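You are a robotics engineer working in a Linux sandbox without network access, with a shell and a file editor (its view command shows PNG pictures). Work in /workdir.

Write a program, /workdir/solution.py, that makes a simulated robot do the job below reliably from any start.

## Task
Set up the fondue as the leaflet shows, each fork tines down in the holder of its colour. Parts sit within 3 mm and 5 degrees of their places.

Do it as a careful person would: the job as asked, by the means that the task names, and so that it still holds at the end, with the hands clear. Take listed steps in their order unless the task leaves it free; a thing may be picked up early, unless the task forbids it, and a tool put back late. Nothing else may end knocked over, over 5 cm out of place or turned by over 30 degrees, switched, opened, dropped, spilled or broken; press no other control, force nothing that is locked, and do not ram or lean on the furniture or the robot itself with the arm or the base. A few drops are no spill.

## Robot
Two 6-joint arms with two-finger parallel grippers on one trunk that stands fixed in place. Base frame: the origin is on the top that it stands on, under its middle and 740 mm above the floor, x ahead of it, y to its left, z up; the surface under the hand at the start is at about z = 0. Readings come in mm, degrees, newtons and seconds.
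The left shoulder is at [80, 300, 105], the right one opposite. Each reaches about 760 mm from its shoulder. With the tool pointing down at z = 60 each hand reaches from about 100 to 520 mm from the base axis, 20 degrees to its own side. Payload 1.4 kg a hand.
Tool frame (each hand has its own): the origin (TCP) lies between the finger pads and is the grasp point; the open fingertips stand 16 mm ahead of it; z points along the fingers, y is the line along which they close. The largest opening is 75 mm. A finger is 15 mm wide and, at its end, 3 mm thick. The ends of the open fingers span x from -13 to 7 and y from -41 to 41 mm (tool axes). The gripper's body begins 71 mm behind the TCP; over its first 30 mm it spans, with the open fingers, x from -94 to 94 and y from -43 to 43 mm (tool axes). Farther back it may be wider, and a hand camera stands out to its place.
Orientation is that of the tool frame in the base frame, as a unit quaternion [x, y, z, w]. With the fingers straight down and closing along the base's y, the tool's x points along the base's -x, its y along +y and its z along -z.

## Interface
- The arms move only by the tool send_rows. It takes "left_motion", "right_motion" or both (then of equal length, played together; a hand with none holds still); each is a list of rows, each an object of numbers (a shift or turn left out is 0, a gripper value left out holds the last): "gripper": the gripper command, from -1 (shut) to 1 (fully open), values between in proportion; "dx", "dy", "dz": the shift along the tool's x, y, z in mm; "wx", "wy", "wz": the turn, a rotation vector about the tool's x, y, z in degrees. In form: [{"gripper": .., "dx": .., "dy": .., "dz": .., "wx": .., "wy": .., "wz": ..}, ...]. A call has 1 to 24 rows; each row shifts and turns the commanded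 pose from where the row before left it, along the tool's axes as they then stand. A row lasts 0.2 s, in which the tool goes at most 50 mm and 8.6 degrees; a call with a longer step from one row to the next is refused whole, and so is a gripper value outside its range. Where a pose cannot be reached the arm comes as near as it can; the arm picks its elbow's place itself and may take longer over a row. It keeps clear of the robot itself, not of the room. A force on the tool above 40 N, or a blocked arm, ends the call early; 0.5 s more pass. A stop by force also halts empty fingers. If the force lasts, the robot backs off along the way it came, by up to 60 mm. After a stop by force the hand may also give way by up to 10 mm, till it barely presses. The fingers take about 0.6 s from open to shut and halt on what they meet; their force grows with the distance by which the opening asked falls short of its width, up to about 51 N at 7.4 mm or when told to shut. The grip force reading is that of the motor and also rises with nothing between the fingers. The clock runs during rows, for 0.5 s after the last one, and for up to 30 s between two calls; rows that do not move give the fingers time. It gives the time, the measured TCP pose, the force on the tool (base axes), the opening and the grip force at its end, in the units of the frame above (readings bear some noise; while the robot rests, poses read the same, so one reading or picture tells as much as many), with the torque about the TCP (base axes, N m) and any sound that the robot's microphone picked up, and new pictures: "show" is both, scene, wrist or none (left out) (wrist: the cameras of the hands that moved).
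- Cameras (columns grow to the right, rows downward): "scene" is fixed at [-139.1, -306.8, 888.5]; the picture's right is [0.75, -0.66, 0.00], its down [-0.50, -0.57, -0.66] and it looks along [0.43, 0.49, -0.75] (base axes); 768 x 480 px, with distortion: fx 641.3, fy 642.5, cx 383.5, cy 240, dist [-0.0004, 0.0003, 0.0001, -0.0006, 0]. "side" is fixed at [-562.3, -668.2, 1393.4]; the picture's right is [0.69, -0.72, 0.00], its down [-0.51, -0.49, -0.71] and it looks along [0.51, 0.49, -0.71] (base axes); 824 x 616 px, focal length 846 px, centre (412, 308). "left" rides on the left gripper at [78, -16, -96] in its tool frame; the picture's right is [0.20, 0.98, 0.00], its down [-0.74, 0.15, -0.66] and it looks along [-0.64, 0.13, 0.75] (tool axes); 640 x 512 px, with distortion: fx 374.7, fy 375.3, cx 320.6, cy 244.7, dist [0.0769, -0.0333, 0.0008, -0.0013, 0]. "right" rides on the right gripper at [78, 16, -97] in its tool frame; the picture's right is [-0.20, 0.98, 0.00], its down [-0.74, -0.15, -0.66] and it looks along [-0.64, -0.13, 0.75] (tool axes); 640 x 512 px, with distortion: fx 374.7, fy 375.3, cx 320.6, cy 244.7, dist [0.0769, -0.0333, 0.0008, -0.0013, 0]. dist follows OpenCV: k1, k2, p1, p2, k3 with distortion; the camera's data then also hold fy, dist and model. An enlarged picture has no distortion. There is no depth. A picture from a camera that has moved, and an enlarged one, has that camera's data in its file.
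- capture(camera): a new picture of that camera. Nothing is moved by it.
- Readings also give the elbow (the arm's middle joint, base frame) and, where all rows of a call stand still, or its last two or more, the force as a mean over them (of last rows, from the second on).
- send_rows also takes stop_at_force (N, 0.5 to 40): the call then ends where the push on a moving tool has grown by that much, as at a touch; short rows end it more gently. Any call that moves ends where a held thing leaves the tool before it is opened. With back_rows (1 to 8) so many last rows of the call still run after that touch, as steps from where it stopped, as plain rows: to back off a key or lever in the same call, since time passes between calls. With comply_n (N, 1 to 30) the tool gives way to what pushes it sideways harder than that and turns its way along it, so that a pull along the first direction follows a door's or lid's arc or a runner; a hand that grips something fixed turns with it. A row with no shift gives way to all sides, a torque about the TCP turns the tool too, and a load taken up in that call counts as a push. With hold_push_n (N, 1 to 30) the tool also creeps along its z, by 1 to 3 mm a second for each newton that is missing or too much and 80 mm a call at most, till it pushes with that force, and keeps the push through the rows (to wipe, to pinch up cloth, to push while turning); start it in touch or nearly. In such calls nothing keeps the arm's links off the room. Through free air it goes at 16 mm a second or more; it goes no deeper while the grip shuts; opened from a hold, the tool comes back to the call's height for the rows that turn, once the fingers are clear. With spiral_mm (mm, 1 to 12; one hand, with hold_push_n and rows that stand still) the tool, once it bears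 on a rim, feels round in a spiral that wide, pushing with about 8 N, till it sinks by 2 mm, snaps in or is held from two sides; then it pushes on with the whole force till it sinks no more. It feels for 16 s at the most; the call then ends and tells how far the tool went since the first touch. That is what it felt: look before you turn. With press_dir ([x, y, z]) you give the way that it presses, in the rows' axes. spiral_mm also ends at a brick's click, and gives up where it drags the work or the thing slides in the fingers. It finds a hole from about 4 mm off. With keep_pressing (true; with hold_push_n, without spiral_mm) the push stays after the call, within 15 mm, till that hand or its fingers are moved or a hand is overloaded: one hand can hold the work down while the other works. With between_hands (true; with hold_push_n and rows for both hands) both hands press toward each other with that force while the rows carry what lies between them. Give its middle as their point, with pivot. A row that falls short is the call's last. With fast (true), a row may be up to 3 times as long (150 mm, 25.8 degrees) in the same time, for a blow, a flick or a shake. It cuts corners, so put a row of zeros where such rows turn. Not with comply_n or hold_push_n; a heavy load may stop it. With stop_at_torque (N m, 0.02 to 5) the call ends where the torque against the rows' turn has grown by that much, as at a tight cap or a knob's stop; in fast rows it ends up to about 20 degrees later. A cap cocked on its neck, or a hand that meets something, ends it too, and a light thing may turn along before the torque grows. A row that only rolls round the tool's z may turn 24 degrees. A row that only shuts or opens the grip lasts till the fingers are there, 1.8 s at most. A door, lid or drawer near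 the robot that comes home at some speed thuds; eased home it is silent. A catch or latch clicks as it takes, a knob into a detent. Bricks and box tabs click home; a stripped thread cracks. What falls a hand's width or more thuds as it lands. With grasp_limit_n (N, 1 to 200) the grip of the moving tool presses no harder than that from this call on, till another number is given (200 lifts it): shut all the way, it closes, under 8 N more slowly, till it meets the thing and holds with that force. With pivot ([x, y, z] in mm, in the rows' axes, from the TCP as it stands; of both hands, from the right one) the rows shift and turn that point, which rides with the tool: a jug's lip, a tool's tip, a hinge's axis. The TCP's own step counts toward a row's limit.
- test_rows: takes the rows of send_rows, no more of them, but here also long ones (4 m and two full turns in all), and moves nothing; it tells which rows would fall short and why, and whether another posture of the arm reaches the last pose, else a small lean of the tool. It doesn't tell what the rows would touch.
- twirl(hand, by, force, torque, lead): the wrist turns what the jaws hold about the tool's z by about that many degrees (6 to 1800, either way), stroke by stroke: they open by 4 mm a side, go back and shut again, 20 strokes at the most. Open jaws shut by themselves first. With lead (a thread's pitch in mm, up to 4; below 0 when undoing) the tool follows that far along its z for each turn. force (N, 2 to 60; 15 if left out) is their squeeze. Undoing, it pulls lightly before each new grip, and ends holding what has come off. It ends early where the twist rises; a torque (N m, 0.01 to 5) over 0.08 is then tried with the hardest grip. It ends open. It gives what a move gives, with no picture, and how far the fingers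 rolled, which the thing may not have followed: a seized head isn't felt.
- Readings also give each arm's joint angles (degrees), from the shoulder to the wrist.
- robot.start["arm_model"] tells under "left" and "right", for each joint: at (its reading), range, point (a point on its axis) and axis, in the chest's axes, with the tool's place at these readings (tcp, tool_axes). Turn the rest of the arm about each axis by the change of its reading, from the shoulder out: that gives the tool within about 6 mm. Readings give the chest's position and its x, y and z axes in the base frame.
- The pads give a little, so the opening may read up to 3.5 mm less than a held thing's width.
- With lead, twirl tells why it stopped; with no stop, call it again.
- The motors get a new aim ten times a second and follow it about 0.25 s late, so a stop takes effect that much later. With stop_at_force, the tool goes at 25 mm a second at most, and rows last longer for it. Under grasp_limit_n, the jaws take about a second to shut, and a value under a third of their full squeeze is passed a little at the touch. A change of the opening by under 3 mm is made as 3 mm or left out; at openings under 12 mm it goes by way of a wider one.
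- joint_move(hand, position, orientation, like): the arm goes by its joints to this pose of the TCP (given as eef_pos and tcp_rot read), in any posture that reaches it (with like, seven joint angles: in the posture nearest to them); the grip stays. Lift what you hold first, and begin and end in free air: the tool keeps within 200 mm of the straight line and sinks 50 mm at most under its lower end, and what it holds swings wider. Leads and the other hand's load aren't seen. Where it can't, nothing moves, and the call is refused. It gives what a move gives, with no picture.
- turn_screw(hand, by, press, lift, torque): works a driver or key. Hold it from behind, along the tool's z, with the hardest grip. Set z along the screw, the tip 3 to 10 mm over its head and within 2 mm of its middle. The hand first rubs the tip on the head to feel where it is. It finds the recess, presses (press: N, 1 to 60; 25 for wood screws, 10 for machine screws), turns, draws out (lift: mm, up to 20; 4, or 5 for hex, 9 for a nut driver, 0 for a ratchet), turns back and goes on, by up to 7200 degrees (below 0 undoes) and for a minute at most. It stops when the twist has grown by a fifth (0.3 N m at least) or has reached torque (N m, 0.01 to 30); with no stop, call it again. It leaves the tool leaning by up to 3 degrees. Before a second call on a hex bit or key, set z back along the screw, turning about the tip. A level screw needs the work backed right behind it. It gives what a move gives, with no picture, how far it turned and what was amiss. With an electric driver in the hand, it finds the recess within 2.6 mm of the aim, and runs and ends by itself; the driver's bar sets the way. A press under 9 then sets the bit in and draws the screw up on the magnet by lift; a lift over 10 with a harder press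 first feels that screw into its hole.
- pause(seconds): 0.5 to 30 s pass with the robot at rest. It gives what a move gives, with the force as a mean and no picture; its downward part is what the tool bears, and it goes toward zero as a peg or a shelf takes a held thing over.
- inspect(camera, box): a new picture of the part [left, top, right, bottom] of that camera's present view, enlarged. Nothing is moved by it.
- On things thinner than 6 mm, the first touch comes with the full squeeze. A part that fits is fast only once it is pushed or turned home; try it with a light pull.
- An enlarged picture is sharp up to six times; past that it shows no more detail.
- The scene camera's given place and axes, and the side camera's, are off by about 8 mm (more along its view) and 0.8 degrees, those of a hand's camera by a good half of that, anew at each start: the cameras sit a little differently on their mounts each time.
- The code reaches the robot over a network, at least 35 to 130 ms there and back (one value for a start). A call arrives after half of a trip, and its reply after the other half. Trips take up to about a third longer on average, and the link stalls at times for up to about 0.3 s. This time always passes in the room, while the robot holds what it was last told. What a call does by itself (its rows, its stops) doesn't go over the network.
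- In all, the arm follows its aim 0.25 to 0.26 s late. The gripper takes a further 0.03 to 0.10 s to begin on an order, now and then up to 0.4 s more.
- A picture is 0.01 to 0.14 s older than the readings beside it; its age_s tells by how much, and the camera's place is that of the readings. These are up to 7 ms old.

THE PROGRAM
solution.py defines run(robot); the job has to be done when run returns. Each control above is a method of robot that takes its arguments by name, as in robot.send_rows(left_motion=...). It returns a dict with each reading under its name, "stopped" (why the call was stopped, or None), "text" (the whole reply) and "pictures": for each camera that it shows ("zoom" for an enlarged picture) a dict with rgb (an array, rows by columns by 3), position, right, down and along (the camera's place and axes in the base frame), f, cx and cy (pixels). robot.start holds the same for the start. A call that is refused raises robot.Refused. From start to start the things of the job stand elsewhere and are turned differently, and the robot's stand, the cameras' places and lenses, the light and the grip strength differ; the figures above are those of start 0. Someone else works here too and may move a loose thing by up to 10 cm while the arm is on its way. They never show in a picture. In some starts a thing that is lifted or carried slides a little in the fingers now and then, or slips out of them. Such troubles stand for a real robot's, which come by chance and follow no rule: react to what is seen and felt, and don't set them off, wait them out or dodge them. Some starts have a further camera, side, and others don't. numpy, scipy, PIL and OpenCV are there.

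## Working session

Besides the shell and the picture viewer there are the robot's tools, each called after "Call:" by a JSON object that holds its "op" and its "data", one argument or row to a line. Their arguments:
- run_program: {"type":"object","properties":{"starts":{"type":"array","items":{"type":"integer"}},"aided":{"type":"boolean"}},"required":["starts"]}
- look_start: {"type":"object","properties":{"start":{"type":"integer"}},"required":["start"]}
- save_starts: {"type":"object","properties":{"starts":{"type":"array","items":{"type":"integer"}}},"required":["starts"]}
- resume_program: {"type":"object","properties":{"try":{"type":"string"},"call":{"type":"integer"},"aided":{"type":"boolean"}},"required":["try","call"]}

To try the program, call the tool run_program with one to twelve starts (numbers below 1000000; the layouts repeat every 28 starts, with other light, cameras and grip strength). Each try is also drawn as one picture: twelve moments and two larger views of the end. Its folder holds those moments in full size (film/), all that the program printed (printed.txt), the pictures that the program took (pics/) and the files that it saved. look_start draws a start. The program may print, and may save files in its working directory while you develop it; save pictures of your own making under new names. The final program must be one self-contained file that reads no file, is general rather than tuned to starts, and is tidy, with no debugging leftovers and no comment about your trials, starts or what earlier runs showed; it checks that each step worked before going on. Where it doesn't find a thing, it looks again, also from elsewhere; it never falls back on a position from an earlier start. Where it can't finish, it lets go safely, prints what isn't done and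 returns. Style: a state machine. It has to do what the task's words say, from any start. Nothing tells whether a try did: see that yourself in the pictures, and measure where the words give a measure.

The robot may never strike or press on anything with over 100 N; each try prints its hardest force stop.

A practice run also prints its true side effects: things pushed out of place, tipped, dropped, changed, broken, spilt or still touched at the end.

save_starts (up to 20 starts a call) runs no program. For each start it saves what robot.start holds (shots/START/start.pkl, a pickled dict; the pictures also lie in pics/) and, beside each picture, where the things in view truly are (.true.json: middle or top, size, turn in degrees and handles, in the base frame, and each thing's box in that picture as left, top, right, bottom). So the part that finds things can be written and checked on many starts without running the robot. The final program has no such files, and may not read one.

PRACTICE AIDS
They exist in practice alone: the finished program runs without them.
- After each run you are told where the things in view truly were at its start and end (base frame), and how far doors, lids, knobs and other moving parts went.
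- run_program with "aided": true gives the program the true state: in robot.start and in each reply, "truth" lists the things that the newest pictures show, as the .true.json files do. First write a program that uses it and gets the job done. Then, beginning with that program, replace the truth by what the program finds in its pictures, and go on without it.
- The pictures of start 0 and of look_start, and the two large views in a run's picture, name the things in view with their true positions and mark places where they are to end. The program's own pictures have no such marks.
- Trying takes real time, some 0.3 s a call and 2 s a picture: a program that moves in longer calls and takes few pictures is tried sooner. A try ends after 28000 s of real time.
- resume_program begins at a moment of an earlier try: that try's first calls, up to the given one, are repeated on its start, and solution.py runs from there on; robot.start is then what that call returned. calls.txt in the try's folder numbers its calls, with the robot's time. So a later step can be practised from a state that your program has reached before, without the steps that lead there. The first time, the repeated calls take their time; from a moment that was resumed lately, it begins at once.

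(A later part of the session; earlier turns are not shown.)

Call:
{"op": "run_program", "data": {
  "starts": [44,46,51,53,54,57,59,60,61,63,66,67],
  "aided": true
}}

```text
start 44: the program ran to its end; ended at 1114 s after 677 calls; force stops 0; side effects: fd white is still touched; picture: runs/012_start44/film.png
truly, at the start (base frame, mm): fondue slate middle [447.0, 227.0, 34.0], turned -90.0 degrees; blue fondue fork middle [412.0, 9.0, 15.0], turned 35.0 degrees; yellow fondue fork middle [353.0, -33.0, 15.0], turned 35.0 degrees; green fondue fork middle [441.0, 30.0, 15.0], turned 35.0 degrees; white fondue fork middle [383.0, -12.0, 15.0], turned 35.0 degrees; fondue burner middle [284.0, 159.0, 16.0], turned -106.0 degrees; flame ring middle [291.0, 332.0, 6.0], turned -141.0 degrees; pot stand middle [482.0, 440.0, 36.0], turned -68.0 degrees; fondue pot middle [594.0, -58.0, 28.0], turned -94.0 degrees; splash guard middle [522.0, -188.0, 12.0], turned -90.0 degrees; fondue lid middle [241.0, -158.0, 15.0], turned 102.0 degrees; new cone middle [288.0, -286.0, 17.0], turned -90.0 degrees; crank nut middle [236.0, -406.0, 125.0], turned -90.0 degrees; bridge bar middle [236.0, -406.0, 93.0], turned -90.0 degrees; leaflet middle [447.0, -496.0, 133.0], turned -110.0 degrees; coffee mill middle [236.0, -406.0, 63.0], turned -90.0 degrees
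truly, at the end (base frame, mm): fondue slate middle [447.0, 227.0, 34.0], turned -90.0 degrees; blue fondue fork middle [390.0, 140.0, 92.0], turned -172.0 degrees; yellow fondue fork middle [427.0, 146.0, 93.0], turned -158.0 degrees; green fondue fork middle [465.0, 140.0, 92.0], turned 180.0 degrees; white fondue fork middle [386.0, -9.0, 50.0], turned 36.0 degrees; fondue burner middle [446.0, 252.0, 30.0], turned -60.0 degrees; flame ring middle [447.0, 251.0, 43.0], turned 45.0 degrees; pot stand middle [447.0, 252.0, 50.0], turned -90.0 degrees; fondue pot middle [449.0, 252.0, 106.0], turned -88.0 degrees; splash guard middle [449.0, 252.0, 139.0], turned 121.0 degrees; fondue lid middle [448.0, 252.0, 161.0], turned 133.0 degrees; fork rest middle [402.0, -6.0, 6.0], turned -55.0 degrees; new cone middle [288.0, -286.0, 17.0], turned -90.0 degrees; leaflet middle [694.0, 232.0, 133.0], turned -109.0 degrees; bridge bar middle [236.0, -406.0, 93.0], turned -90.0 degrees; coffee mill middle [236.0, -406.0, 63.0], turned -90.0 degrees
Setback in place: the splash guard does not sit right
Setback in place: the splash guard does not sit right
Setback in place: the splash guard does not sit right
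Setback in place: the lid does not sit right
Setback in set_down: no free spot for the white fork
Setback in set_down: no free spot for the white fork
Setback in set_down: no free spot for the white fork
Setback in set_down: no free spot for the white fork
Setback in set_down: no free spot for the white fork
Setback in set_down: no free spot for the white fork
Setback in set_down: no free spot for the white fork
Setback in set_down: no free spot for the white fork
Not done: white fork
Setback in give_up: no free spot for the white fork

start 46: the program ran to its end; ended at 1640 s after 993 calls; force stops 0; side effects: none; picture: runs/012_start46/film.png
truly, at the start (base frame, mm): fondue slate middle [340.0, 247.0, 34.0], turned 81.0 degrees; blue fondue fork middle [351.0, -13.0, 15.0], turned 7.0 degrees; yellow fondue fork middle [280.0, -22.0, 15.0], turned 7.0 degrees; green fondue fork middle [387.0, -9.0, 15.0], turned 7.0 degrees; white fondue fork middle [315.0, -18.0, 15.0], turned 7.0 degrees; fondue burner middle [237.0, 508.0, 16.0], turned -56.0 degrees; flame ring middle [355.0, 420.0, 6.0], turned -38.0 degrees; pot stand middle [537.0, 427.0, 36.0], turned -70.0 degrees; fondue pot middle [591.0, -64.0, 28.0], turned -90.0 degrees; splash guard middle [522.0, -188.0, 12.0], turned -90.0 degrees; fondue lid middle [312.0, -192.0, 15.0], turned -43.0 degrees; new cone middle [288.0, -286.0, 17.0], turned -90.0 degrees; bridge bar middle [236.0, -406.0, 93.0], turned -90.0 degrees; leaflet middle [444.0, -496.0, 133.0], turned -109.0 degrees; coffee mill middle [236.0, -406.0, 63.0], turned -90.0 degrees; leaflet middle [682.0, 237.0, 133.0], turned -108.0 degrees
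truly, at the end (base frame, mm): fondue slate middle [340.0, 247.0, 34.0], turned 81.0 degrees; blue fondue fork middle [412.0, 316.0, 93.0], turned 164.0 degrees; yellow fondue fork middle [366.0, 322.0, 92.0], turned -62.0 degrees; green fondue fork middle [337.0, 330.0, 93.0], turned -76.0 degrees; white fondue fork middle [296.0, 336.0, 93.0], turned -151.0 degrees; fondue burner middle [336.0, 222.0, 30.0], turned -109.0 degrees; flame ring middle [336.0, 222.0, 43.0], turned -54.0 degrees; pot stand middle [336.0, 222.0, 50.0], turned -39.0 degrees; fondue pot middle [338.0, 220.0, 106.0], turned -95.0 degrees; splash guard middle [338.0, 220.0, 139.0], turned 161.0 degrees; fondue lid middle [338.0, 220.0, 161.0], turned 40.0 degrees; coffee mill middle [236.0, -406.0, 63.0], turned -90.0 degrees; new cone middle [288.0, -286.0, 17.0], turned -90.0 degrees; leaflet middle [444.0, -496.0, 133.0], turned -109.0 degrees
Setback in place: the pot does not sit right
Setback in place: the splash guard does not sit right
Setback in place: the splash guard does not sit right
Setback in place: the lid does not sit right
Setback in place: the blue fork does not go down
Setback in place: the yellow fork is not in the hand as it should be
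Setback in place: the white fork does not sit right
Setback in place: the white fork is not in the hand as it should be
The fondue is set up.

start 51: the program ran to its end; ended at 1601 s after 1017 calls; force stops 0; side effects: fd guard is still touched; picture: runs/012_start51/film.png
truly, at the start (base frame, mm): fondue slate middle [397.0, 227.0, 34.0], turned -90.0 degrees; blue fondue fork middle [398.0, 7.0, 15.0], turned 4.0 degrees; yellow fondue fork middle [326.0, 2.0, 15.0], turned 4.0 degrees; green fondue fork middle [434.0, 9.0, 15.0], turned 4.0 degrees; white fondue fork middle [362.0, 4.0, 15.0], turned 4.0 degrees; fondue burner middle [246.0, 214.0, 16.0], turned -172.0 degrees; flame ring middle [279.0, 525.0, 6.0], turned -65.0 degrees; pot stand middle [419.0, 435.0, 36.0], turned -76.0 degrees; fondue pot middle [552.0, -53.0, 28.0], turned -90.0 degrees; splash guard middle [343.0, -178.0, 12.0], turned -78.0 degrees; fondue lid middle [133.0, 7.0, 15.0], turned 123.0 degrees; leaflet middle [644.0, 232.0, 133.0], turned -109.0 degrees; fork rest middle [382.0, -1.0, 6.0], turned -86.0 degrees; crank nut middle [186.0, -406.0, 125.0], turned -90.0 degrees; leaflet middle [394.0, -496.0, 133.0], turned -109.0 degrees; bridge bar middle [186.0, -406.0, 93.0], turned -90.0 degrees
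truly, at the end (base frame, mm): fondue slate middle [397.0, 227.0, 34.0], turned -90.0 degrees; blue fondue fork middle [340.0, 140.0, 92.0], turned -142.0 degrees; yellow fondue fork middle [382.0, 147.0, 93.0], turned -152.0 degrees; green fondue fork middle [415.0, 150.0, 92.0], turned 170.0 degrees; white fondue fork middle [453.0, 146.0, 93.0], turned 120.0 degrees; fondue burner middle [396.0, 252.0, 30.0], turned -97.0 degrees; flame ring middle [396.0, 252.0, 43.0], turned -135.0 degrees; pot stand middle [397.0, 252.0, 50.0], turned -90.0 degrees; fondue pot middle [399.0, 251.0, 106.0], turned -88.0 degrees; splash guard middle [405.0, 249.0, 186.0], turned -60.0 degrees; fondue lid middle [220.0, -140.0, 15.0], turned 153.0 degrees; crank nut middle [186.0, -406.0, 125.0], turned -90.0 degrees; bridge bar middle [186.0, -406.0, 93.0], turned -90.0 degrees; mill crank middle [146.0, -406.0, 121.0], turned -180.0 degrees; leaflet middle [644.0, 232.0, 133.0], turned -109.0 degrees; leaflet middle [394.0, -496.0, 133.0], turned -109.0 degrees
Setback in place: the splash guard does not sit right
Setback in place: the splash guard does not sit right
Setback in place: the splash guard does not sit right
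Setback in place: the splash guard does not sit right
Setback in place: the lid does not sit right
Setback in place: the lid does not sit right
Setback in place: the lid does not sit right
Setback in place: the yellow fork does not go down
Setback in place: the yellow fork is not in the hand as it should be
Setback in place: the yellow fork is not to be seen in its place
Setback in review: the pot does not sit right
Setback in set_down: no free spot for the splash guard
Setback in set_down: no free spot for the splash guard
Setback in set_down: no free spot for the splash guard
Setback in set_down: no free spot for the splash guard
Not done: pot, splash guard, lid
Setback in give_up: no free spot for the splash guard

start 53: the program ran to its end; ended at 1094 s after 694 calls; force stops 0; side effects: fd white is still touched; picture: runs/012_start53/film.png
truly, at the start (base frame, mm): fondue slate middle [387.0, 184.0, 34.0], turned 0.0 degrees; blue fondue fork middle [461.0, 5.0, 15.0], turned 4.0 degrees; yellow fondue fork middle [389.0, 0.0, 15.0], turned 4.0 degrees; green fondue fork middle [497.0, 8.0, 15.0], turned 4.0 degrees; white fondue fork middle [425.0, 2.0, 15.0], turned 4.0 degrees; fondue burner middle [311.0, 434.0, 16.0], turned 138.0 degrees; flame ring middle [279.0, 325.0, 6.0], turned -142.0 degrees; pot stand middle [517.0, 385.0, 36.0], turned -99.0 degrees; fondue pot middle [602.0, -53.0, 28.0], turned -90.0 degrees; splash guard middle [443.0, -170.0, 12.0], turned -26.0 degrees; fondue lid middle [281.0, -157.0, 15.0], turned 115.0 degrees; new cone middle [288.0, -286.0, 17.0], turned -90.0 degrees; crank nut middle [236.0, -406.0, 125.0], turned -90.0 degrees; bridge bar middle [236.0, -406.0, 93.0], turned -90.0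 degrees; leaflet middle [448.0, -496.0, 133.0], turned -110.0 degrees; coffee mill middle [236.0, -406.0, 63.0], turned -90.0 degrees
truly, at the end (base frame, mm): fondue slate middle [387.0, 184.0, 34.0], turned 0.0 degrees; blue fondue fork middle [470.0, 127.0, 93.0], turned 158.0 degrees; yellow fondue fork middle [469.0, 166.0, 93.0], turned 8.0 degrees; green fondue fork middle [468.0, 205.0, 93.0], turned -114.0 degrees; white fondue fork middle [429.0, 1.0, 53.0], turned 5.0 degrees; fondue burner middle [362.0, 184.0, 30.0], turned 94.0 degrees; flame ring middle [361.0, 184.0, 43.0], turned 135.0 degrees; pot stand middle [361.0, 184.0, 50.0], turned -120.0 degrees; fondue pot middle [363.0, 183.0, 106.0], turned -1.0 degrees; splash guard middle [363.0, 183.0, 139.0], turned 59.0 degrees; fondue lid middle [363.0, 184.0, 161.0], turned 161.0 degrees; fork rest middle [444.0, -3.0, 6.0], turned -86.0 degrees; crank nut middle [236.0, -406.0, 125.0], turned -90.0 degrees; mill crank middle [196.0, -406.0, 121.0], turned -180.0 degrees; bridge bar middle [236.0, -406.0, 93.0], turned -90.0 degrees; new cone middle [288.0, -286.0, 17.0], turned -90.0 degrees
Setback in place: the pot does not sit right
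Setback in place: the splash guard does not sit right
Setback in place: the blue fork does not go down
Setback in set_down: no free spot for the white fork
Setback in set_down: no free spot for the white fork
Setback in set_down: no free spot for the white fork
Setback in set_down: no free spot for the white fork
Setback in set_down: no free spot for the white fork
Setback in set_down: no free spot for the white fork
Setback in set_down: no free spot for the white fork
Setback in set_down: no free spot for the white fork
Not done: white fork
Setback in give_up: no free spot for the white fork

start 54: the program ran to its end; ended at 165 s after 68 calls; force stops 0; side effects: none; picture: runs/012_start54/film.png
truly, at the start (base frame, mm): fondue slate middle [366.0, 216.0, 34.0], turned -17.0 degrees; blue fondue fork middle [453.0, -2.0, 15.0], turned -4.0 degrees; yellow fondue fork middle [381.0, 3.0, 15.0], turned -4.0 degrees; green fondue fork middle [489.0, -5.0, 15.0], turned -4.0 degrees; white fondue fork middle [417.0, 0.0, 15.0], turned -4.0 degrees; fondue burner middle [386.0, 521.0, 16.0], turned 20.0 degrees; flame ring middle [396.0, 413.0, 6.0], turned 66.0 degrees; pot stand middle [537.0, 427.0, 36.0], turned -70.0 degrees; fondue pot middle [598.0, -54.0, 28.0], turned -89.0 degrees; splash guard middle [504.0, -191.0, 12.0], turned -94.0 degrees; fondue lid middle [240.0, -29.0, 15.0], turned -137.0 degrees; new cone middle [288.0, -286.0, 17.0], turned -90.0 degrees; crank nut middle [236.0, -406.0, 125.0], turned -90.0 degrees; bridge bar middle [236.0, -406.0, 93.0], turned -90.0 degrees; leaflet middle [447.0, -496.0, 133.0], turned -110.0 degrees; coffee mill middle [236.0, -406.0, 63.0], turned -90.0 degrees
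truly, at the end (base frame, mm): fondue slate middle [366.0, 216.0, 34.0], turned -17.0 degrees; blue fondue fork middle [453.0, -2.0, 15.0], turned -4.0 degrees; yellow fondue fork middle [381.0, 3.0, 15.0], turned -4.0 degrees; green fondue fork middle [489.0, -5.0, 15.0], turned -4.0 degrees; white fondue fork middle [417.0, 0.0, 15.0], turned -4.0 degrees; fondue burner middle [386.0, 521.0, 16.0], turned 20.0 degrees; flame ring middle [396.0, 413.0, 6.0], turned 66.0 degrees; pot stand middle [537.0, 427.0, 36.0], turned -70.0 degrees; fondue pot middle [598.0, -54.0, 28.0], turned -89.0 degrees; splash guard middle [504.0, -191.0, 12.0], turned -94.0 degrees; fondue lid middle [240.0, -29.0, 15.0], turned -137.0 degrees; crank nut middle [236.0, -406.0, 125.0], turned -90.0 degrees; mill crank middle [196.0, -406.0, 121.0], turned -180.0 degrees; bridge bar middle [236.0, -406.0, 93.0], turned -90.0 degrees; coffee mill middle [236.0, -406.0, 63.0], turned -90.0 degrees; new cone middle [288.0, -286.0, 17.0], turned -90.0 degrees
Setback in pick: no hand can get at the burner
Setback in pick: no hand can get at the burner
Setback in pick: no hand can get at the burner
Setback in pick: no hand can get at the burner
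Setback in pick: no hand can get at the burner
Setback in pick: no hand can get at the burner
Setback in pick: no hand can get at the burner
Setback in pick: no hand can get at the burner
Not done: burner, flame ring, stand, pot, splash guard, lid, blue fork, yellow fork, green fork, white fork

start 57: the program ran to its end; ended at 887 s after 535 calls; force stops 0; side effects: fd yellow is still touched; picture: runs/012_start57/film.png
truly, at the start (base frame, mm): fondue slate middle [359.0, 401.0, 34.0], turned -164.0 degrees; blue fondue fork middle [448.0, 199.0, 15.0], turned 0.0 degrees; yellow fondue fork middle [376.0, 199.0, 15.0], turned 0.0 degrees; green fondue fork middle [484.0, 199.0, 15.0], turned 0.0 degrees; white fondue fork middle [412.0, 199.0, 15.0], turned 0.0 degrees; fondue burner middle [289.0, 599.0, 16.0], turned -119.0 degrees; flame ring middle [381.0, 589.0, 6.0], turned -56.0 degrees; pot stand middle [537.0, 627.0, 36.0], turned -70.0 degrees; fondue pot middle [602.0, 147.0, 28.0], turned -90.0 degrees; splash guard middle [533.0, 16.0, 12.0], turned -90.0 degrees; fondue lid middle [257.0, 167.0, 15.0], turned -99.0 degrees; crank nut middle [236.0, -206.0, 125.0], turned -90.0 degrees; bridge bar middle [236.0, -206.0, 93.0], turned -90.0 degrees; leaflet middle [444.0, -296.0, 133.0], turned -109.0 degrees; mill crank middle [196.0, -206.0, 121.0], turned -180.0 degrees; coffee mill middle [236.0, -206.0, 63.0], turned -90.0 degrees
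truly, at the end (base frame, mm): fondue slate middle [359.0, 401.0, 34.0], turned -164.0 degrees; blue fondue fork middle [265.0, 429.0, 93.0], turned -176.0 degrees; yellow fondue fork middle [266.0, 388.0, 216.0], turned 166.0 degrees; green fondue fork middle [485.0, 199.0, 15.0], turned 0.0 degrees; white fondue fork middle [413.0, 199.0, 15.0], turned 0.0 degrees; fondue burner middle [384.0, 407.0, 30.0], turned 167.0 degrees; flame ring middle [383.0, 408.0, 43.0], turned -74.0 degrees; pot stand middle [383.0, 408.0, 50.0], turned -164.0 degrees; fondue pot middle [385.0, 409.0, 106.0], turned 15.0 degrees; splash guard middle [385.0, 409.0, 139.0], turned -59.0 degrees; fondue lid middle [384.0, 409.0, 161.0], turned -98.0 degrees; fork rest middle [432.0, 192.0, 6.0], turned -90.0 degrees; new cone middle [288.0, -86.0, 17.0], turned -90.0 degrees; leaflet middle [679.0, 440.0, 133.0], turned -110.0 degrees; crank nut middle [236.0, -206.0, 125.0], turned -90.0 degrees; bridge bar middle [236.0, -206.0, 93.0], turned -90.0 degrees
Setback in place: the pot does not sit right
Setback in place: the splash guard does not sit right
Setback in place: the splash guard does not sit right
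Setback in pick: the blue fork is not in the hand as it should be
Setback in pick: the yellow fork is not in the hand as it should be
Setback in place: the yellow fork does not go down
Setback in set_down: no free spot for the yellow fork
Setback in set_down: no free spot for the yellow fork
Setback in set_down: no free spot for the yellow fork
Setback in set_down: no free spot for the yellow fork
Setback in set_down: no free spot for the yellow fork
Setback in set_down: no free spot for the yellow fork
Not done: yellow fork, green fork, white fork
Setback in give_up: no free spot for the yellow fork

start 59: the program ran to its end; ended at 1340 s after 774 calls; force stops 0; side effects: none; picture: runs/012_start59/film.png
truly, at the start (base frame, mm): fondue slate middle [447.0, 227.0, 34.0], turned -90.0 degrees; blue fondue fork middle [370.0, -9.0, 15.0], turned 5.0 degrees; yellow fondue fork middle [299.0, -14.0, 15.0], turned 5.0 degrees; green fondue fork middle [406.0, -6.0, 15.0], turned 5.0 degrees; white fondue fork middle [335.0, -11.0, 15.0], turned 5.0 degrees; fondue burner middle [289.0, 264.0, 16.0], turned 47.0 degrees; flame ring middle [331.0, 412.0, 6.0], turned -74.0 degrees; pot stand middle [461.0, 460.0, 36.0], turned -85.0 degrees; fondue pot middle [589.0, -56.0, 28.0], turned -92.0 degrees; splash guard middle [538.0, -191.0, 12.0], turned -93.0 degrees; fondue lid middle [349.0, -189.0, 15.0], turned 60.0 degrees; new cone middle [288.0, -286.0, 17.0], turned -90.0 degrees; crank nut middle [236.0, -406.0, 125.0], turned -90.0 degrees; bridge bar middle [236.0, -406.0, 93.0], turned -90.0 degrees; leaflet middle [445.0, -496.0, 133.0], turned -109.0 degrees; coffee mill middle [236.0, -406.0, 63.0], turned -90.0 degrees
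truly, at the end (base frame, mm): fondue slate middle [446.0, 227.0, 34.0], turned -90.0 degrees; blue fondue fork middle [390.0, 140.0, 92.0], turned -165.0 degrees; yellow fondue fork middle [450.0, 138.0, 24.0], turned -18.0 degrees; green fondue fork middle [406.0, -7.0, 15.0], turned 5.0 degrees; white fondue fork middle [334.0, -11.0, 15.0], turned 4.0 degrees; fondue burner middle [446.0, 252.0, 30.0], turned 4.0 degrees; flame ring middle [446.0, 252.0, 43.0], turned -135.0 degrees; pot stand middle [447.0, 252.0, 50.0], turned -90.0 degrees; fondue pot middle [449.0, 252.0, 106.0], turned -91.0 degrees; splash guard middle [449.0, 252.0, 139.0], turned -120.0 degrees; fondue lid middle [449.0, 252.0, 161.0], turned 92.0 degrees; crank nut middle [236.0, -406.0, 125.0], turned -90.0 degrees; mill crank middle [196.0, -406.0, 121.0], turned -180.0 degrees; bridge bar middle [236.0, -406.0, 93.0], turned -90.0 degrees; coffee mill middle [236.0, -406.0, 63.0], turned -90.0 degrees; new cone middle [288.0, -286.0, 17.0], turned -90.0 degrees
Setback in place: the pot does not sit right
Setback in place: the splash guard does not sit right
Setback in place: the splash guard does not sit right
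Setback in place: the splash guard does not sit right
Setback in place: the splash guard does not sit right
Setback in place: the lid does not sit right
Setback in place: the lid does not sit right
Setback in place: the yellow fork does not go down
Setback in place: the yellow fork is not to be seen in its place
Setback in pick: no hand can get at the yellow fork
Setback in pick: no hand can get at the yellow fork
Setback in pick: no hand can get at the yellow fork
Setback in pick: no hand can get at the yellow fork
Setback in pick: no hand can get at the yellow fork
Setback in pick: no hand can get at the yellow fork
Not done: yellow fork, green fork, white fork

start 60: the program ran to its end; ended at 1050 s after 674 calls; force stops 0; side effects: fd yellow is still touched; picture: runs/012_start60/film.png
truly, at the start (base frame, mm): fondue slate middle [447.0, 227.0, 34.0], turned -90.0 degrees; blue fondue fork middle [403.0, -15.0, 15.0], turned -9.0 degrees; yellow fondue fork middle [332.0, -4.0, 15.0], turned -9.0 degrees; green fondue fork middle [439.0, -21.0, 15.0], turned -9.0 degrees; white fondue fork middle [367.0, -10.0, 15.0], turned -9.0 degrees; fondue burner middle [287.0, 148.0, 16.0], turned 111.0 degrees; flame ring middle [253.0, 329.0, 6.0], turned 90.0 degrees; pot stand middle [463.0, 448.0, 36.0], turned -78.0 degrees; fondue pot middle [602.0, -53.0, 28.0], turned -90.0 degrees; splash guard middle [504.0, -178.0, 12.0], turned -88.0 degrees; fondue lid middle [309.0, -201.0, 15.0], turned -23.0 degrees; new cone middle [288.0, -286.0, 17.0], turned -90.0 degrees; crank nut middle [236.0, -406.0, 125.0], turned -90.0 degrees; bridge bar middle [236.0, -406.0, 93.0], turned -90.0 degrees; leaflet middle [448.0, -496.0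, 133.0], turned -110.0 degrees; coffee mill middle [236.0, -406.0, 63.0], turned -90.0 degrees
truly, at the end (base frame, mm): fondue slate middle [447.0, 227.0, 34.0], turned -90.0 degrees; blue fondue fork middle [393.0, 142.0, 92.0], turned -145.0 degrees; yellow fondue fork middle [433.0, 143.0, 170.0], turned 122.0 degrees; green fondue fork middle [439.0, -21.0, 15.0], turned -9.0 degrees; white fondue fork middle [367.0, -10.0, 15.0], turned -9.0 degrees; fondue burner middle [446.0, 252.0, 30.0], turned 126.0 degrees; flame ring middle [446.0, 252.0, 43.0], turned 0.0 degrees; pot stand middle [446.0, 252.0, 50.0], turned -90.0 degrees; fondue pot middle [448.0, 251.0, 106.0], turned -93.0 degrees; splash guard middle [448.0, 251.0, 139.0], turned 76.0 degrees; fondue lid middle [448.0, 251.0, 161.0], turned 37.0 degrees; fork rest middle [385.0, -19.0, 6.0], turned -99.0 degrees; leaflet middle [694.0, 232.0, 133.0], turned -109.0 degrees; new cone middle [288.0, -286.0, 17.0], turned -90.0 degrees; crank nut middle [236.0, -406.0, 125.0], turned -90.0 degrees; bridge bar middle [236.0, -406.0, 93.0], turned -90.0 degrees
Setback in place: the splash guard does not sit right
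Setback in place: the splash guard does not sit right
Setback in place: the splash guard does not sit right
Setback in place: the lid does not sit right
Setback in place: the lid does not sit right
Setback in pick: the yellow fork is not where it was
Setback in pick: the yellow fork is not where it was
Setback in place: the yellow fork is not in the hand as it should be
Setback in set_down: no free spot for the yellow fork
Setback in set_down: no free spot for the yellow fork
Setback in set_down: no free spot for the yellow fork
Setback in set_down: no free spot for the yellow fork
Setback in set_down: no free spot for the yellow fork
Not done: yellow fork, green fork, white fork
Setback in give_up: no free spot for the yellow fork

start 61: the program ran to its end; ended at 1107 s after 659 calls; force stops 0; side effects: none; picture: runs/012_start61/film.png
truly, at the start (base frame, mm): fondue slate middle [275.0, 172.0, 34.0], turned 8.0 degrees; blue fondue fork middle [394.0, -71.0, 15.0], turned -9.0 degrees; yellow fondue fork middle [323.0, -59.0, 15.0], turned -9.0 degrees; green fondue fork middle [429.0, -77.0, 15.0], turned -9.0 degrees; white fondue fork middle [358.0, -65.0, 15.0], turned -9.0 degrees; fondue burner middle [181.0, 321.0, 16.0], turned 164.0 degrees; flame ring middle [348.0, 374.0, 6.0], turned 98.0 degrees; pot stand middle [476.0, 387.0, 36.0], turned -81.0 degrees; fondue pot middle [550.0, -105.0, 28.0], turned -90.0 degrees; splash guard middle [486.0, -239.0, 12.0], turned -85.0 degrees; fondue lid middle [211.0, -93.0, 15.0], turned 58.0 degrees; fork rest middle [376.0, -75.0, 6.0], turned -99.0 degrees; new cone middle [238.0, -336.0, 17.0], turned -90.0 degrees; leaflet middle [612.0, 176.0, 133.0], turned -94.0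 degrees; crank nut middle [186.0, -456.0, 125.0], turned -90.0 degrees; bridge bar middle [186.0, -456.0, 93.0], turned -90.0 degrees
truly, at the end (base frame, mm): fondue slate middle [275.0, 172.0, 34.0], turned 8.0 degrees; blue fondue fork middle [359.0, 125.0, 93.0], turned -152.0 degrees; yellow fondue fork middle [363.0, 164.0, 93.0], turned -105.0 degrees; green fondue fork middle [349.0, 203.0, 92.0], turned -104.0 degrees; white fondue fork middle [352.0, 243.0, 93.0], turned 43.0 degrees; fondue burner middle [251.0, 168.0, 30.0], turned -160.0 degrees; flame ring middle [250.0, 168.0, 43.0], turned 53.0 degrees; pot stand middle [251.0, 168.0, 50.0], turned -112.0 degrees; fondue pot middle [251.0, 170.0, 106.0], turned 10.0 degrees; splash guard middle [251.0, 170.0, 139.0], turned 42.0 degrees; fondue lid middle [250.0, 170.0, 161.0], turned 110.0 degrees; crank nut middle [186.0, -456.0, 125.0], turned -90.0 degrees; bridge bar middle [186.0, -456.0, 93.0], turned -90.0 degrees; mill crank middle [146.0, -456.0, 121.0], turned -180.0 degrees; new cone middle [238.0, -336.0, 17.0], turned -90.0 degrees; coffee mill middle [186.0, -456.0, 63.0], turned -90.0 degrees
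Setback in place: the pot does not sit right
Setback in place: the splash guard does not sit right
Setback in place: stopped in row 6 (right hand): the arm was blocked (forearm on something outside); the commanded pose is now the measured one
The fondue is set up.

start 63: the program ran to its end; ended at 1076 s after 703 calls; force stops 0; side effects: none; picture: runs/012_start63/film.png
truly, at the start (base frame, mm): fondue slate middle [354.0, 184.0, 34.0], turned -177.0 degrees; blue fondue fork middle [393.0, -19.0, 15.0], turned 12.0 degrees; yellow fondue fork middle [323.0, -34.0, 15.0], turned 12.0 degrees; green fondue fork middle [429.0, -11.0, 15.0], turned 12.0 degrees; white fondue fork middle [358.0, -27.0, 15.0], turned 12.0 degrees; fondue burner middle [349.0, 333.0, 16.0], turned 33.0 degrees; flame ring middle [234.0, 528.0, 6.0], turned 26.0 degrees; pot stand middle [475.0, 412.0, 36.0], turned -99.0 degrees; fondue pot middle [552.0, -53.0, 28.0], turned -90.0 degrees; splash guard middle [503.0, -184.0, 12.0], turned -95.0 degrees; fondue lid middle [103.0, 92.0, 15.0], turned 19.0 degrees; new cone middle [238.0, -286.0, 17.0], turned -90.0 degrees; fork rest middle [378.0, -29.0, 6.0], turned -78.0 degrees; leaflet middle [644.0, 232.0, 133.0], turned -109.0 degrees; crank nut middle [186.0, -406.0, 125.0], turned -90.0 degrees; leaflet middle [394.0, -496.0, 133.0], turned -109.0 degrees
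truly, at the end (base frame, mm): fondue slate middle [354.0, 184.0, 34.0], turned -177.0 degrees; blue fondue fork middle [269.0, 232.0, 92.0], turned 176.0 degrees; yellow fondue fork middle [269.0, 203.0, 92.0], turned -156.0 degrees; green fondue fork middle [271.0, 157.0, 93.0], turned -154.0 degrees; white fondue fork middle [276.0, 122.0, 93.0], turned -140.0 degrees; fondue burner middle [379.0, 186.0, 30.0], turned 20.0 degrees; flame ring middle [378.0, 186.0, 43.0], turned -132.0 degrees; pot stand middle [378.0, 186.0, 50.0], turned -177.0 degrees; fondue pot middle [380.0, 186.0, 106.0], turned 7.0 degrees; splash guard middle [380.0, 186.0, 139.0], turned 3.0 degrees; fondue lid middle [380.0, 186.0, 161.0], turned 140.0 degrees; crank nut middle [186.0, -406.0, 125.0], turned -90.0 degrees; bridge bar middle [186.0, -406.0, 93.0], turned -90.0 degrees; mill crank middle [146.0, -406.0, 121.0], turned -180.0 degrees; leaflet middle [394.0, -496.0, 133.0], turned -109.0 degrees; new cone middle [238.0, -286.0, 17.0], turned -90.0 degrees
Setback in place: the pot does not sit right
Setback in place: the splash guard does not sit right
Setback in place: the splash guard does not sit right
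The fondue is set up.

start 66: the program ran to its end; ended at 1368 s after 728 calls; force stops 0; side effects: none; picture: runs/012_start66/film.png
truly, at the start (base frame, mm): fondue slate middle [497.0, 477.0, 34.0], turned -90.0 degrees; blue fondue fork middle [479.0, 240.0, 15.0], turned -1.0 degrees; yellow fondue fork middle [407.0, 241.0, 15.0], turned -1.0 degrees; green fondue fork middle [515.0, 240.0, 15.0], turned -1.0 degrees; white fondue fork middle [443.0, 241.0, 15.0], turned -1.0 degrees; fondue burner middle [350.0, 655.0, 16.0], turned -24.0 degrees; flame ring middle [330.0, 484.0, 6.0], turned -60.0 degrees; pot stand middle [561.0, 676.0, 36.0], turned -102.0 degrees; fondue pot middle [645.0, 160.0, 28.0], turned -99.0 degrees; splash guard middle [466.0, 76.0, 12.0], turned 166.0 degrees; fondue lid middle [326.0, 358.0, 15.0], turned 171.0 degrees; leaflet middle [494.0, -246.0, 133.0], turned -109.0 degrees; crank nut middle [286.0, -156.0, 125.0], turned -90.0 degrees; bridge bar middle [286.0, -156.0, 93.0], turned -90.0 degrees; coffee mill middle [286.0, -156.0, 63.0], turned -90.0 degrees; mill crank middle [246.0, -156.0, 121.0], turned -180.0 degrees
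truly, at the end (base frame, mm): fondue slate middle [497.0, 477.0, 34.0], turned -90.0 degrees; blue fondue fork middle [436.0, 398.0, 92.0], turned 92.0 degrees; yellow fondue fork middle [478.0, 397.0, 93.0], turned 173.0 degrees; green fondue fork middle [511.0, 395.0, 93.0], turned 157.0 degrees; white fondue fork middle [553.0, 394.0, 93.0], turned 164.0 degrees; fondue burner middle [496.0, 501.0, 30.0], turned -52.0 degrees; flame ring middle [496.0, 501.0, 43.0], turned -90.0 degrees; pot stand middle [496.0, 502.0, 50.0], turned -90.0 degrees; fondue pot middle [498.0, 502.0, 106.0], turned -92.0 degrees; splash guard middle [498.0, 502.0, 139.0], turned -165.0 degrees; fondue lid middle [498.0, 502.0, 161.0], turned -111.0 degrees; crank nut middle [286.0, -156.0, 125.0], turned -90.0 degrees; mill crank middle [246.0, -156.0, 121.0], turned -180.0 degrees; bridge bar middle [286.0, -156.0, 93.0], turned -90.0 degrees; yellow tray middle [248.0, -326.0, 11.0], turned -90.0 degrees; leaflet middle [494.0, -246.0, 133.0], turned -109.0 degrees
Setback in place: the pot does not sit right
Setback in place: the blue fork does not go down
Setback in place: the yellow fork does not sit right
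The fondue is set up.

start 67: the program ran to its end; ended at 371 s after 222 calls; force stops 0; side effects: fd guard is still touched; picture: runs/012_start67/film.png
truly, at the start (base frame, mm): fondue slate middle [350.0, 200.0, 34.0], turned -8.0 degrees; blue fondue fork middle [302.0, -2.0, 15.0], turned 31.0 degrees; yellow fondue fork middle [241.0, -39.0, 15.0], turned 31.0 degrees; green fondue fork middle [333.0, 17.0, 15.0], turned 31.0 degrees; white fondue fork middle [272.0, -21.0, 15.0], turned 31.0 degrees; fondue burner middle [328.0, 392.0, 16.0], turned 68.0 degrees; flame ring middle [357.0, 488.0, 6.0], turned -10.0 degrees; pot stand middle [479.0, 401.0, 36.0], turned -83.0 degrees; fondue pot middle [550.0, -61.0, 28.0], turned -90.0 degrees; splash guard middle [472.0, -188.0, 12.0], turned -90.0 degrees; fondue lid middle [353.0, -186.0, 15.0], turned 2.0 degrees; new cone middle [238.0, -286.0, 17.0], turned -90.0 degrees; leaflet middle [644.0, 232.0, 133.0], turned -109.0 degrees; fork rest middle [291.0, -16.0, 6.0], turned -59.0 degrees; leaflet middle [394.0, -496.0, 133.0], turned -109.0 degrees; coffee mill middle [186.0, -406.0, 63.0], turned -90.0 degrees
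truly, at the end (base frame, mm): fondue slate middle [350.0, 200.0, 34.0], turned -8.0 degrees; blue fondue fork middle [302.0, -2.0, 15.0], turned 31.0 degrees; yellow fondue fork middle [241.0, -39.0, 15.0], turned 31.0 degrees; green fondue fork middle [333.0, 17.0, 15.0], turned 31.0 degrees; white fondue fork middle [272.0, -21.0, 15.0], turned 31.0 degrees; fondue burner middle [326.0, 203.0, 30.0], turned 30.0 degrees; flame ring middle [326.0, 202.0, 43.0], turned -143.0 degrees; pot stand middle [326.0, 204.0, 50.0], turned -127.0 degrees; fondue pot middle [326.0, 204.0, 106.0], turned -8.0 degrees; splash guard middle [475.0, -188.0, 46.0], turned -90.0 degrees; fondue lid middle [353.0, -186.0, 15.0], turned 2.0 degrees; fork rest middle [291.0, -16.0, 6.0], turned -59.0 degrees; new cone middle [238.0, -286.0, 17.0], turned -90.0 degrees; leaflet middle [394.0, -496.0, 133.0], turned -109.0 degrees; coffee mill middle [186.0, -406.0, 63.0], turned -90.0 degrees; leaflet middle [644.0, 232.0, 133.0], turned -109.0 degrees
Setback in set_down: no free spot for the splash guard
Setback in set_down: no free spot for the splash guard
Setback in set_down: no free spot for the splash guard
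Setback in set_down: no free spot for the splash guard
Setback in set_down: no free spot for the splash guard
Setback in set_down: no free spot for the splash guard
Setback in set_down: no free spot for the splash guard
Setback in set_down: no free spot for the splash guard
Not done: splash guard, lid, blue fork, yellow fork, green fork, white fork
Setback in give_up: no free spot for the splash guard
```

```bash
cd /workdir
du -sh runs/012*|tail -3; grep -h "release\|MISFIT" runs/012_start*/log.txt | grep -B1 "MISFIT pot" | grep -v "^--" | cut -c1-170 | head -60
```

```text
196M	runs/012_start63
191M	runs/012_start66
53M	runs/012_start67
 202   324  release: off goal [ 1.1  0.9  0.1  0.1 -0.1  0.1] TRUE [-1.  2.  0.] tilt 1
 207   336  MISFIT pot 0.43 [   0.8    0.9    0.2   -0.5    0.4 -178.4] abs [-0.5  1.2  0. ] TRUE [-1.  2.  0.] tilt 0
 202   338  release: off goal [-0.  -0.7  0.6 -0.1 -0.2 -0.2] TRUE [-1.  -2.1  0. ] tilt 0
 208   352  MISFIT pot 1.28 [ 1.  -2.9  2.3  0.2  0.2 -0.7] abs [-2.4 -1.4  2. ] TRUE [-1.  -2.1  0. ] tilt 0
 237   394  release: off goal [ 0.9  0.1  0.6 -0.1 -0.1  0.2] TRUE [-0.  -1.9  0. ] tilt 0
 240   399  MISFIT pot 0.42 [ 0.7 -0.1  1.   0.  -0.1  0.4] abs [ 0.4 -0.8  0.7] TRUE [-0.  -1.9  0. ] tilt 0
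 969  1575  MISFIT splash guard 0.91 [  0.4   0.    0.6   0.2  -0.5 165.1] abs [-0.8 -2.6 -0.4] TRUE [-2.  -2.2 -0.1] tilt 0
 969  1575  MISFIT pot 0.69 [ 1.2 -0.1 -0.1  1.7  0.2  3.1] abs [ 0.5 -1.8 -1. ] TRUE [-2.  -2.2  0. ] tilt 0
 193   321  release: off goal [ 1.1  0.2  0.7  0.2 -0.4  0.1] TRUE [1. 2. 1.] tilt 1
 196   326  MISFIT pot 0.31 [   0.7    0.1    0.4    0.     0.2 -178.4] abs [-0.   0.9  0. ] TRUE [1. 2. 0.] tilt 0
 966  1517  MISFIT splash guard 0.99 [  0.5   1.    0.7   0.    0.1 104.7] abs [ 0.6  2.9 -0.2] TRUE [ 1.   2.  -0.1] tilt 0
 966  1517  MISFIT pot 1.05 [   2.5   -1.3   -0.3    0.5    0.7 -177.9] abs [ 1.3  2.7 -0.9] TRUE [1. 2. 0.] tilt 0
 967  1518  MISFIT pot 1.05 [   2.5   -1.3   -0.3    0.4    0.6 -178. ] abs [ 1.3  2.7 -0.9] TRUE [1. 2. 0.] tilt 0
 209   340  release: off goal [ 0.9  3.2  1.2  0.7 -0.3 -0.3] TRUE [1. 3. 0.] tilt 0
 214   352  MISFIT pot 0.83 [  1.1   2.2  -0.3   0.    0.5 178.4] abs [ 0.5  2.4 -0.2] TRUE [0. 2. 0.] tilt 0
 273   432  release: off goal [ 1.1 -0.6 -0.2  0.2 -0.2 -0. ] TRUE [ 0. -1.  0.] tilt 0
 276   436  MISFIT pot 0.57 [  0.8  -1.1   1.1  -0.2  -0.1 179.7] abs [ 0.3 -1.3  0.9] TRUE [ 1. -1.  0.] tilt 0
 175   313  release: off goal [-0.9  0.9  0.4  0.4  0.1  0.1] TRUE [-0.8 -3.   1. ] tilt 1
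 181   327  MISFIT pot 1.23 [-2.2  2.7  1.2  0.4  0.   1.4] abs [ 1.  -3.4  0.9] TRUE [-0.8 -3.   0. ] tilt 0
 219   374  release: off goal [ 0.2 -0.3  1.2 -0.2 -0.1 -0. ] TRUE [-2.2 -0.5  0. ] tilt 0
 227   393  MISFIT pot 0.56 [ 1.4  0.7  0.6  0.2 -0.2 -1. ] abs [-0.9 -0.2  1.2] TRUE [-2.2 -0.5  0. ] tilt 0
 181   333  release: off goal [ 1.9 -2.8  0.6  0.2 -0.6 -1.1] TRUE [2. 2. 0.] tilt 0
 186   346  MISFIT pot 1.01 [  1.8  -1.7  -0.1  -0.1  -0.2 178.4] abs [ 2.1  2.1 -0.4] TRUE [2. 3. 0.] tilt 0
 228   401  release: off goal [ 1.5  0.5  0.7 -0.1 -0.3 -0. ] TRUE [-1.  2.  1.] tilt 1
 231   405  MISFIT pot 0.63 [  1.3   0.8   1.1  -0.2  -0.2 178.4] abs [-0.5  1.6  0.9] TRUE [-1.  2.  0.] tilt 0
 198   346  release: off goal [ 0.7 -0.5  0.1 -0.1  0.2  0. ] TRUE [2. 1. 0.] tilt 0
 204   360  MISFIT pot 0.64 [  1.3  -0.8  -0.4  -0.1  -0.1 177.2] abs [ 1.4  1.1 -0.8] TRUE [2. 2. 0.] tilt 0
 159   278  release: off goal [ 1.3  0.8  0.5  0.2 -0.2  0.1] TRUE [2.1 2.2 1. ] tilt 1
 165   291  MISFIT pot 0.77 [   0.3    2.2    0.7    0.3    0.5 -179.8] abs [0.9 2.  0.4] TRUE [2.1 2.2 0. ] tilt 0
 209   345  release: off goal [-0.9  1.2 -0.   0.1  0.   0.1] TRUE [1.1 2.3 0. ] tilt 0
 214   356  MISFIT pot 0.49 [   0.1    1.4    0.6    0.4    0.4 -178.6] abs [0.7 0.9 0.2] TRUE [1.1 2.3 0. ] tilt 0
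 648  1076  MISFIT splash guard 0.80 [ -0.5  -0.3   0.4   0.4  -0.4 120. ] abs [0.7 2.3 0.4] TRUE [ 1.   1.4 -0.1] tilt 0
 651  1084  MISFIT pot 0.97 [   0.8    2.7   -0.9    1.3    0.9 -177.4] abs [ 1.   1.9 -1.6] TRUE [1.  1.4 0. ] tilt 0
 212   338  release: off goal [ 0.8  3.7  3.1  0.8 -0.6  0.1] TRUE [-0.2 -3.7  0. ] tilt 0
 219   353  MISFIT pot 0.99 [-0.8  2.6  0.7  0.2  0.1  1.2] abs [ 0.6 -2.9  0.1] TRUE [-0.2 -3.7  0. ] tilt 0
 254   399  release: off goal [ 0.5 -0.   0.1 -0.1 -0.3  0.1] TRUE [-1.1 -0.6  0. ] tilt 0
 257   404  MISFIT pot 0.43 [-0.1 -0.3  1.1  0.1 -0.1  2.2] abs [ 0.1 -0.   0.5] TRUE [-1.1 -0.6  0. ] tilt 0
 697  1057  MISFIT splash guard 0.53 [  0.8   0.8   1.1   0.3  -0.4 -74.9] abs [-1.6 -0.1  0.3] TRUE [-1.1 -0.6 -0.1] tilt 0
 702  1071  MISFIT pot 0.79 [ 1.4 -0.3 -0.7  0.4  0.4  3.9] abs [-0.9 -0.  -1.3] TRUE [-1.1 -0.6  0. ] tilt 0
 250   463  release: off goal [ 2.   1.4  0.1  0.2 -0.6  0.1] TRUE [-2.  1.  1.] tilt 1
 255   474  MISFIT pot 0.89 [   0.9    2.3    1.    -0.2    0.1 -179.6] abs [-2.   0.5  0.7] TRUE [-2.  2.  0.] tilt 0
 286   523  release: off goal [ 0.3 -0.5  0.3  0.  -0.2 -0.3] TRUE [0. 0. 0.] tilt 0
 289   528  MISFIT pot 0.30 [  0.4  -0.5   0.5   0.1   0.  179.8] abs [ 0.8 -0.2  0.3] TRUE [0. 0. 0.] tilt 0
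 709  1311  MISFIT splash guard 0.47 [ -0.1   0.2   1.4   0.4   0.4 119.7] abs [ 0.3  1.1 -0.2] TRUE [ 0.   1.  -0.1] tilt 0
 709  1311  MISFIT pot 0.59 [  1.    0.6  -1.4   1.3  -0.6 179. ] abs [ 0.2  0.6 -1.6] TRUE [0. 1. 0.] tilt 0
 185   314  release: off goal [-0.6  0.1  0.1 -0.5  0.4 -0.8] TRUE [0.5 1.6 0. ] tilt 0
 191   326  MISFIT pot 0.16 [ -0.1   0.1   0.2   0.1  -0.1 179.2] abs [-0.3  0.   0.2] TRUE [0.7 0.6 0. ] tilt 0
```

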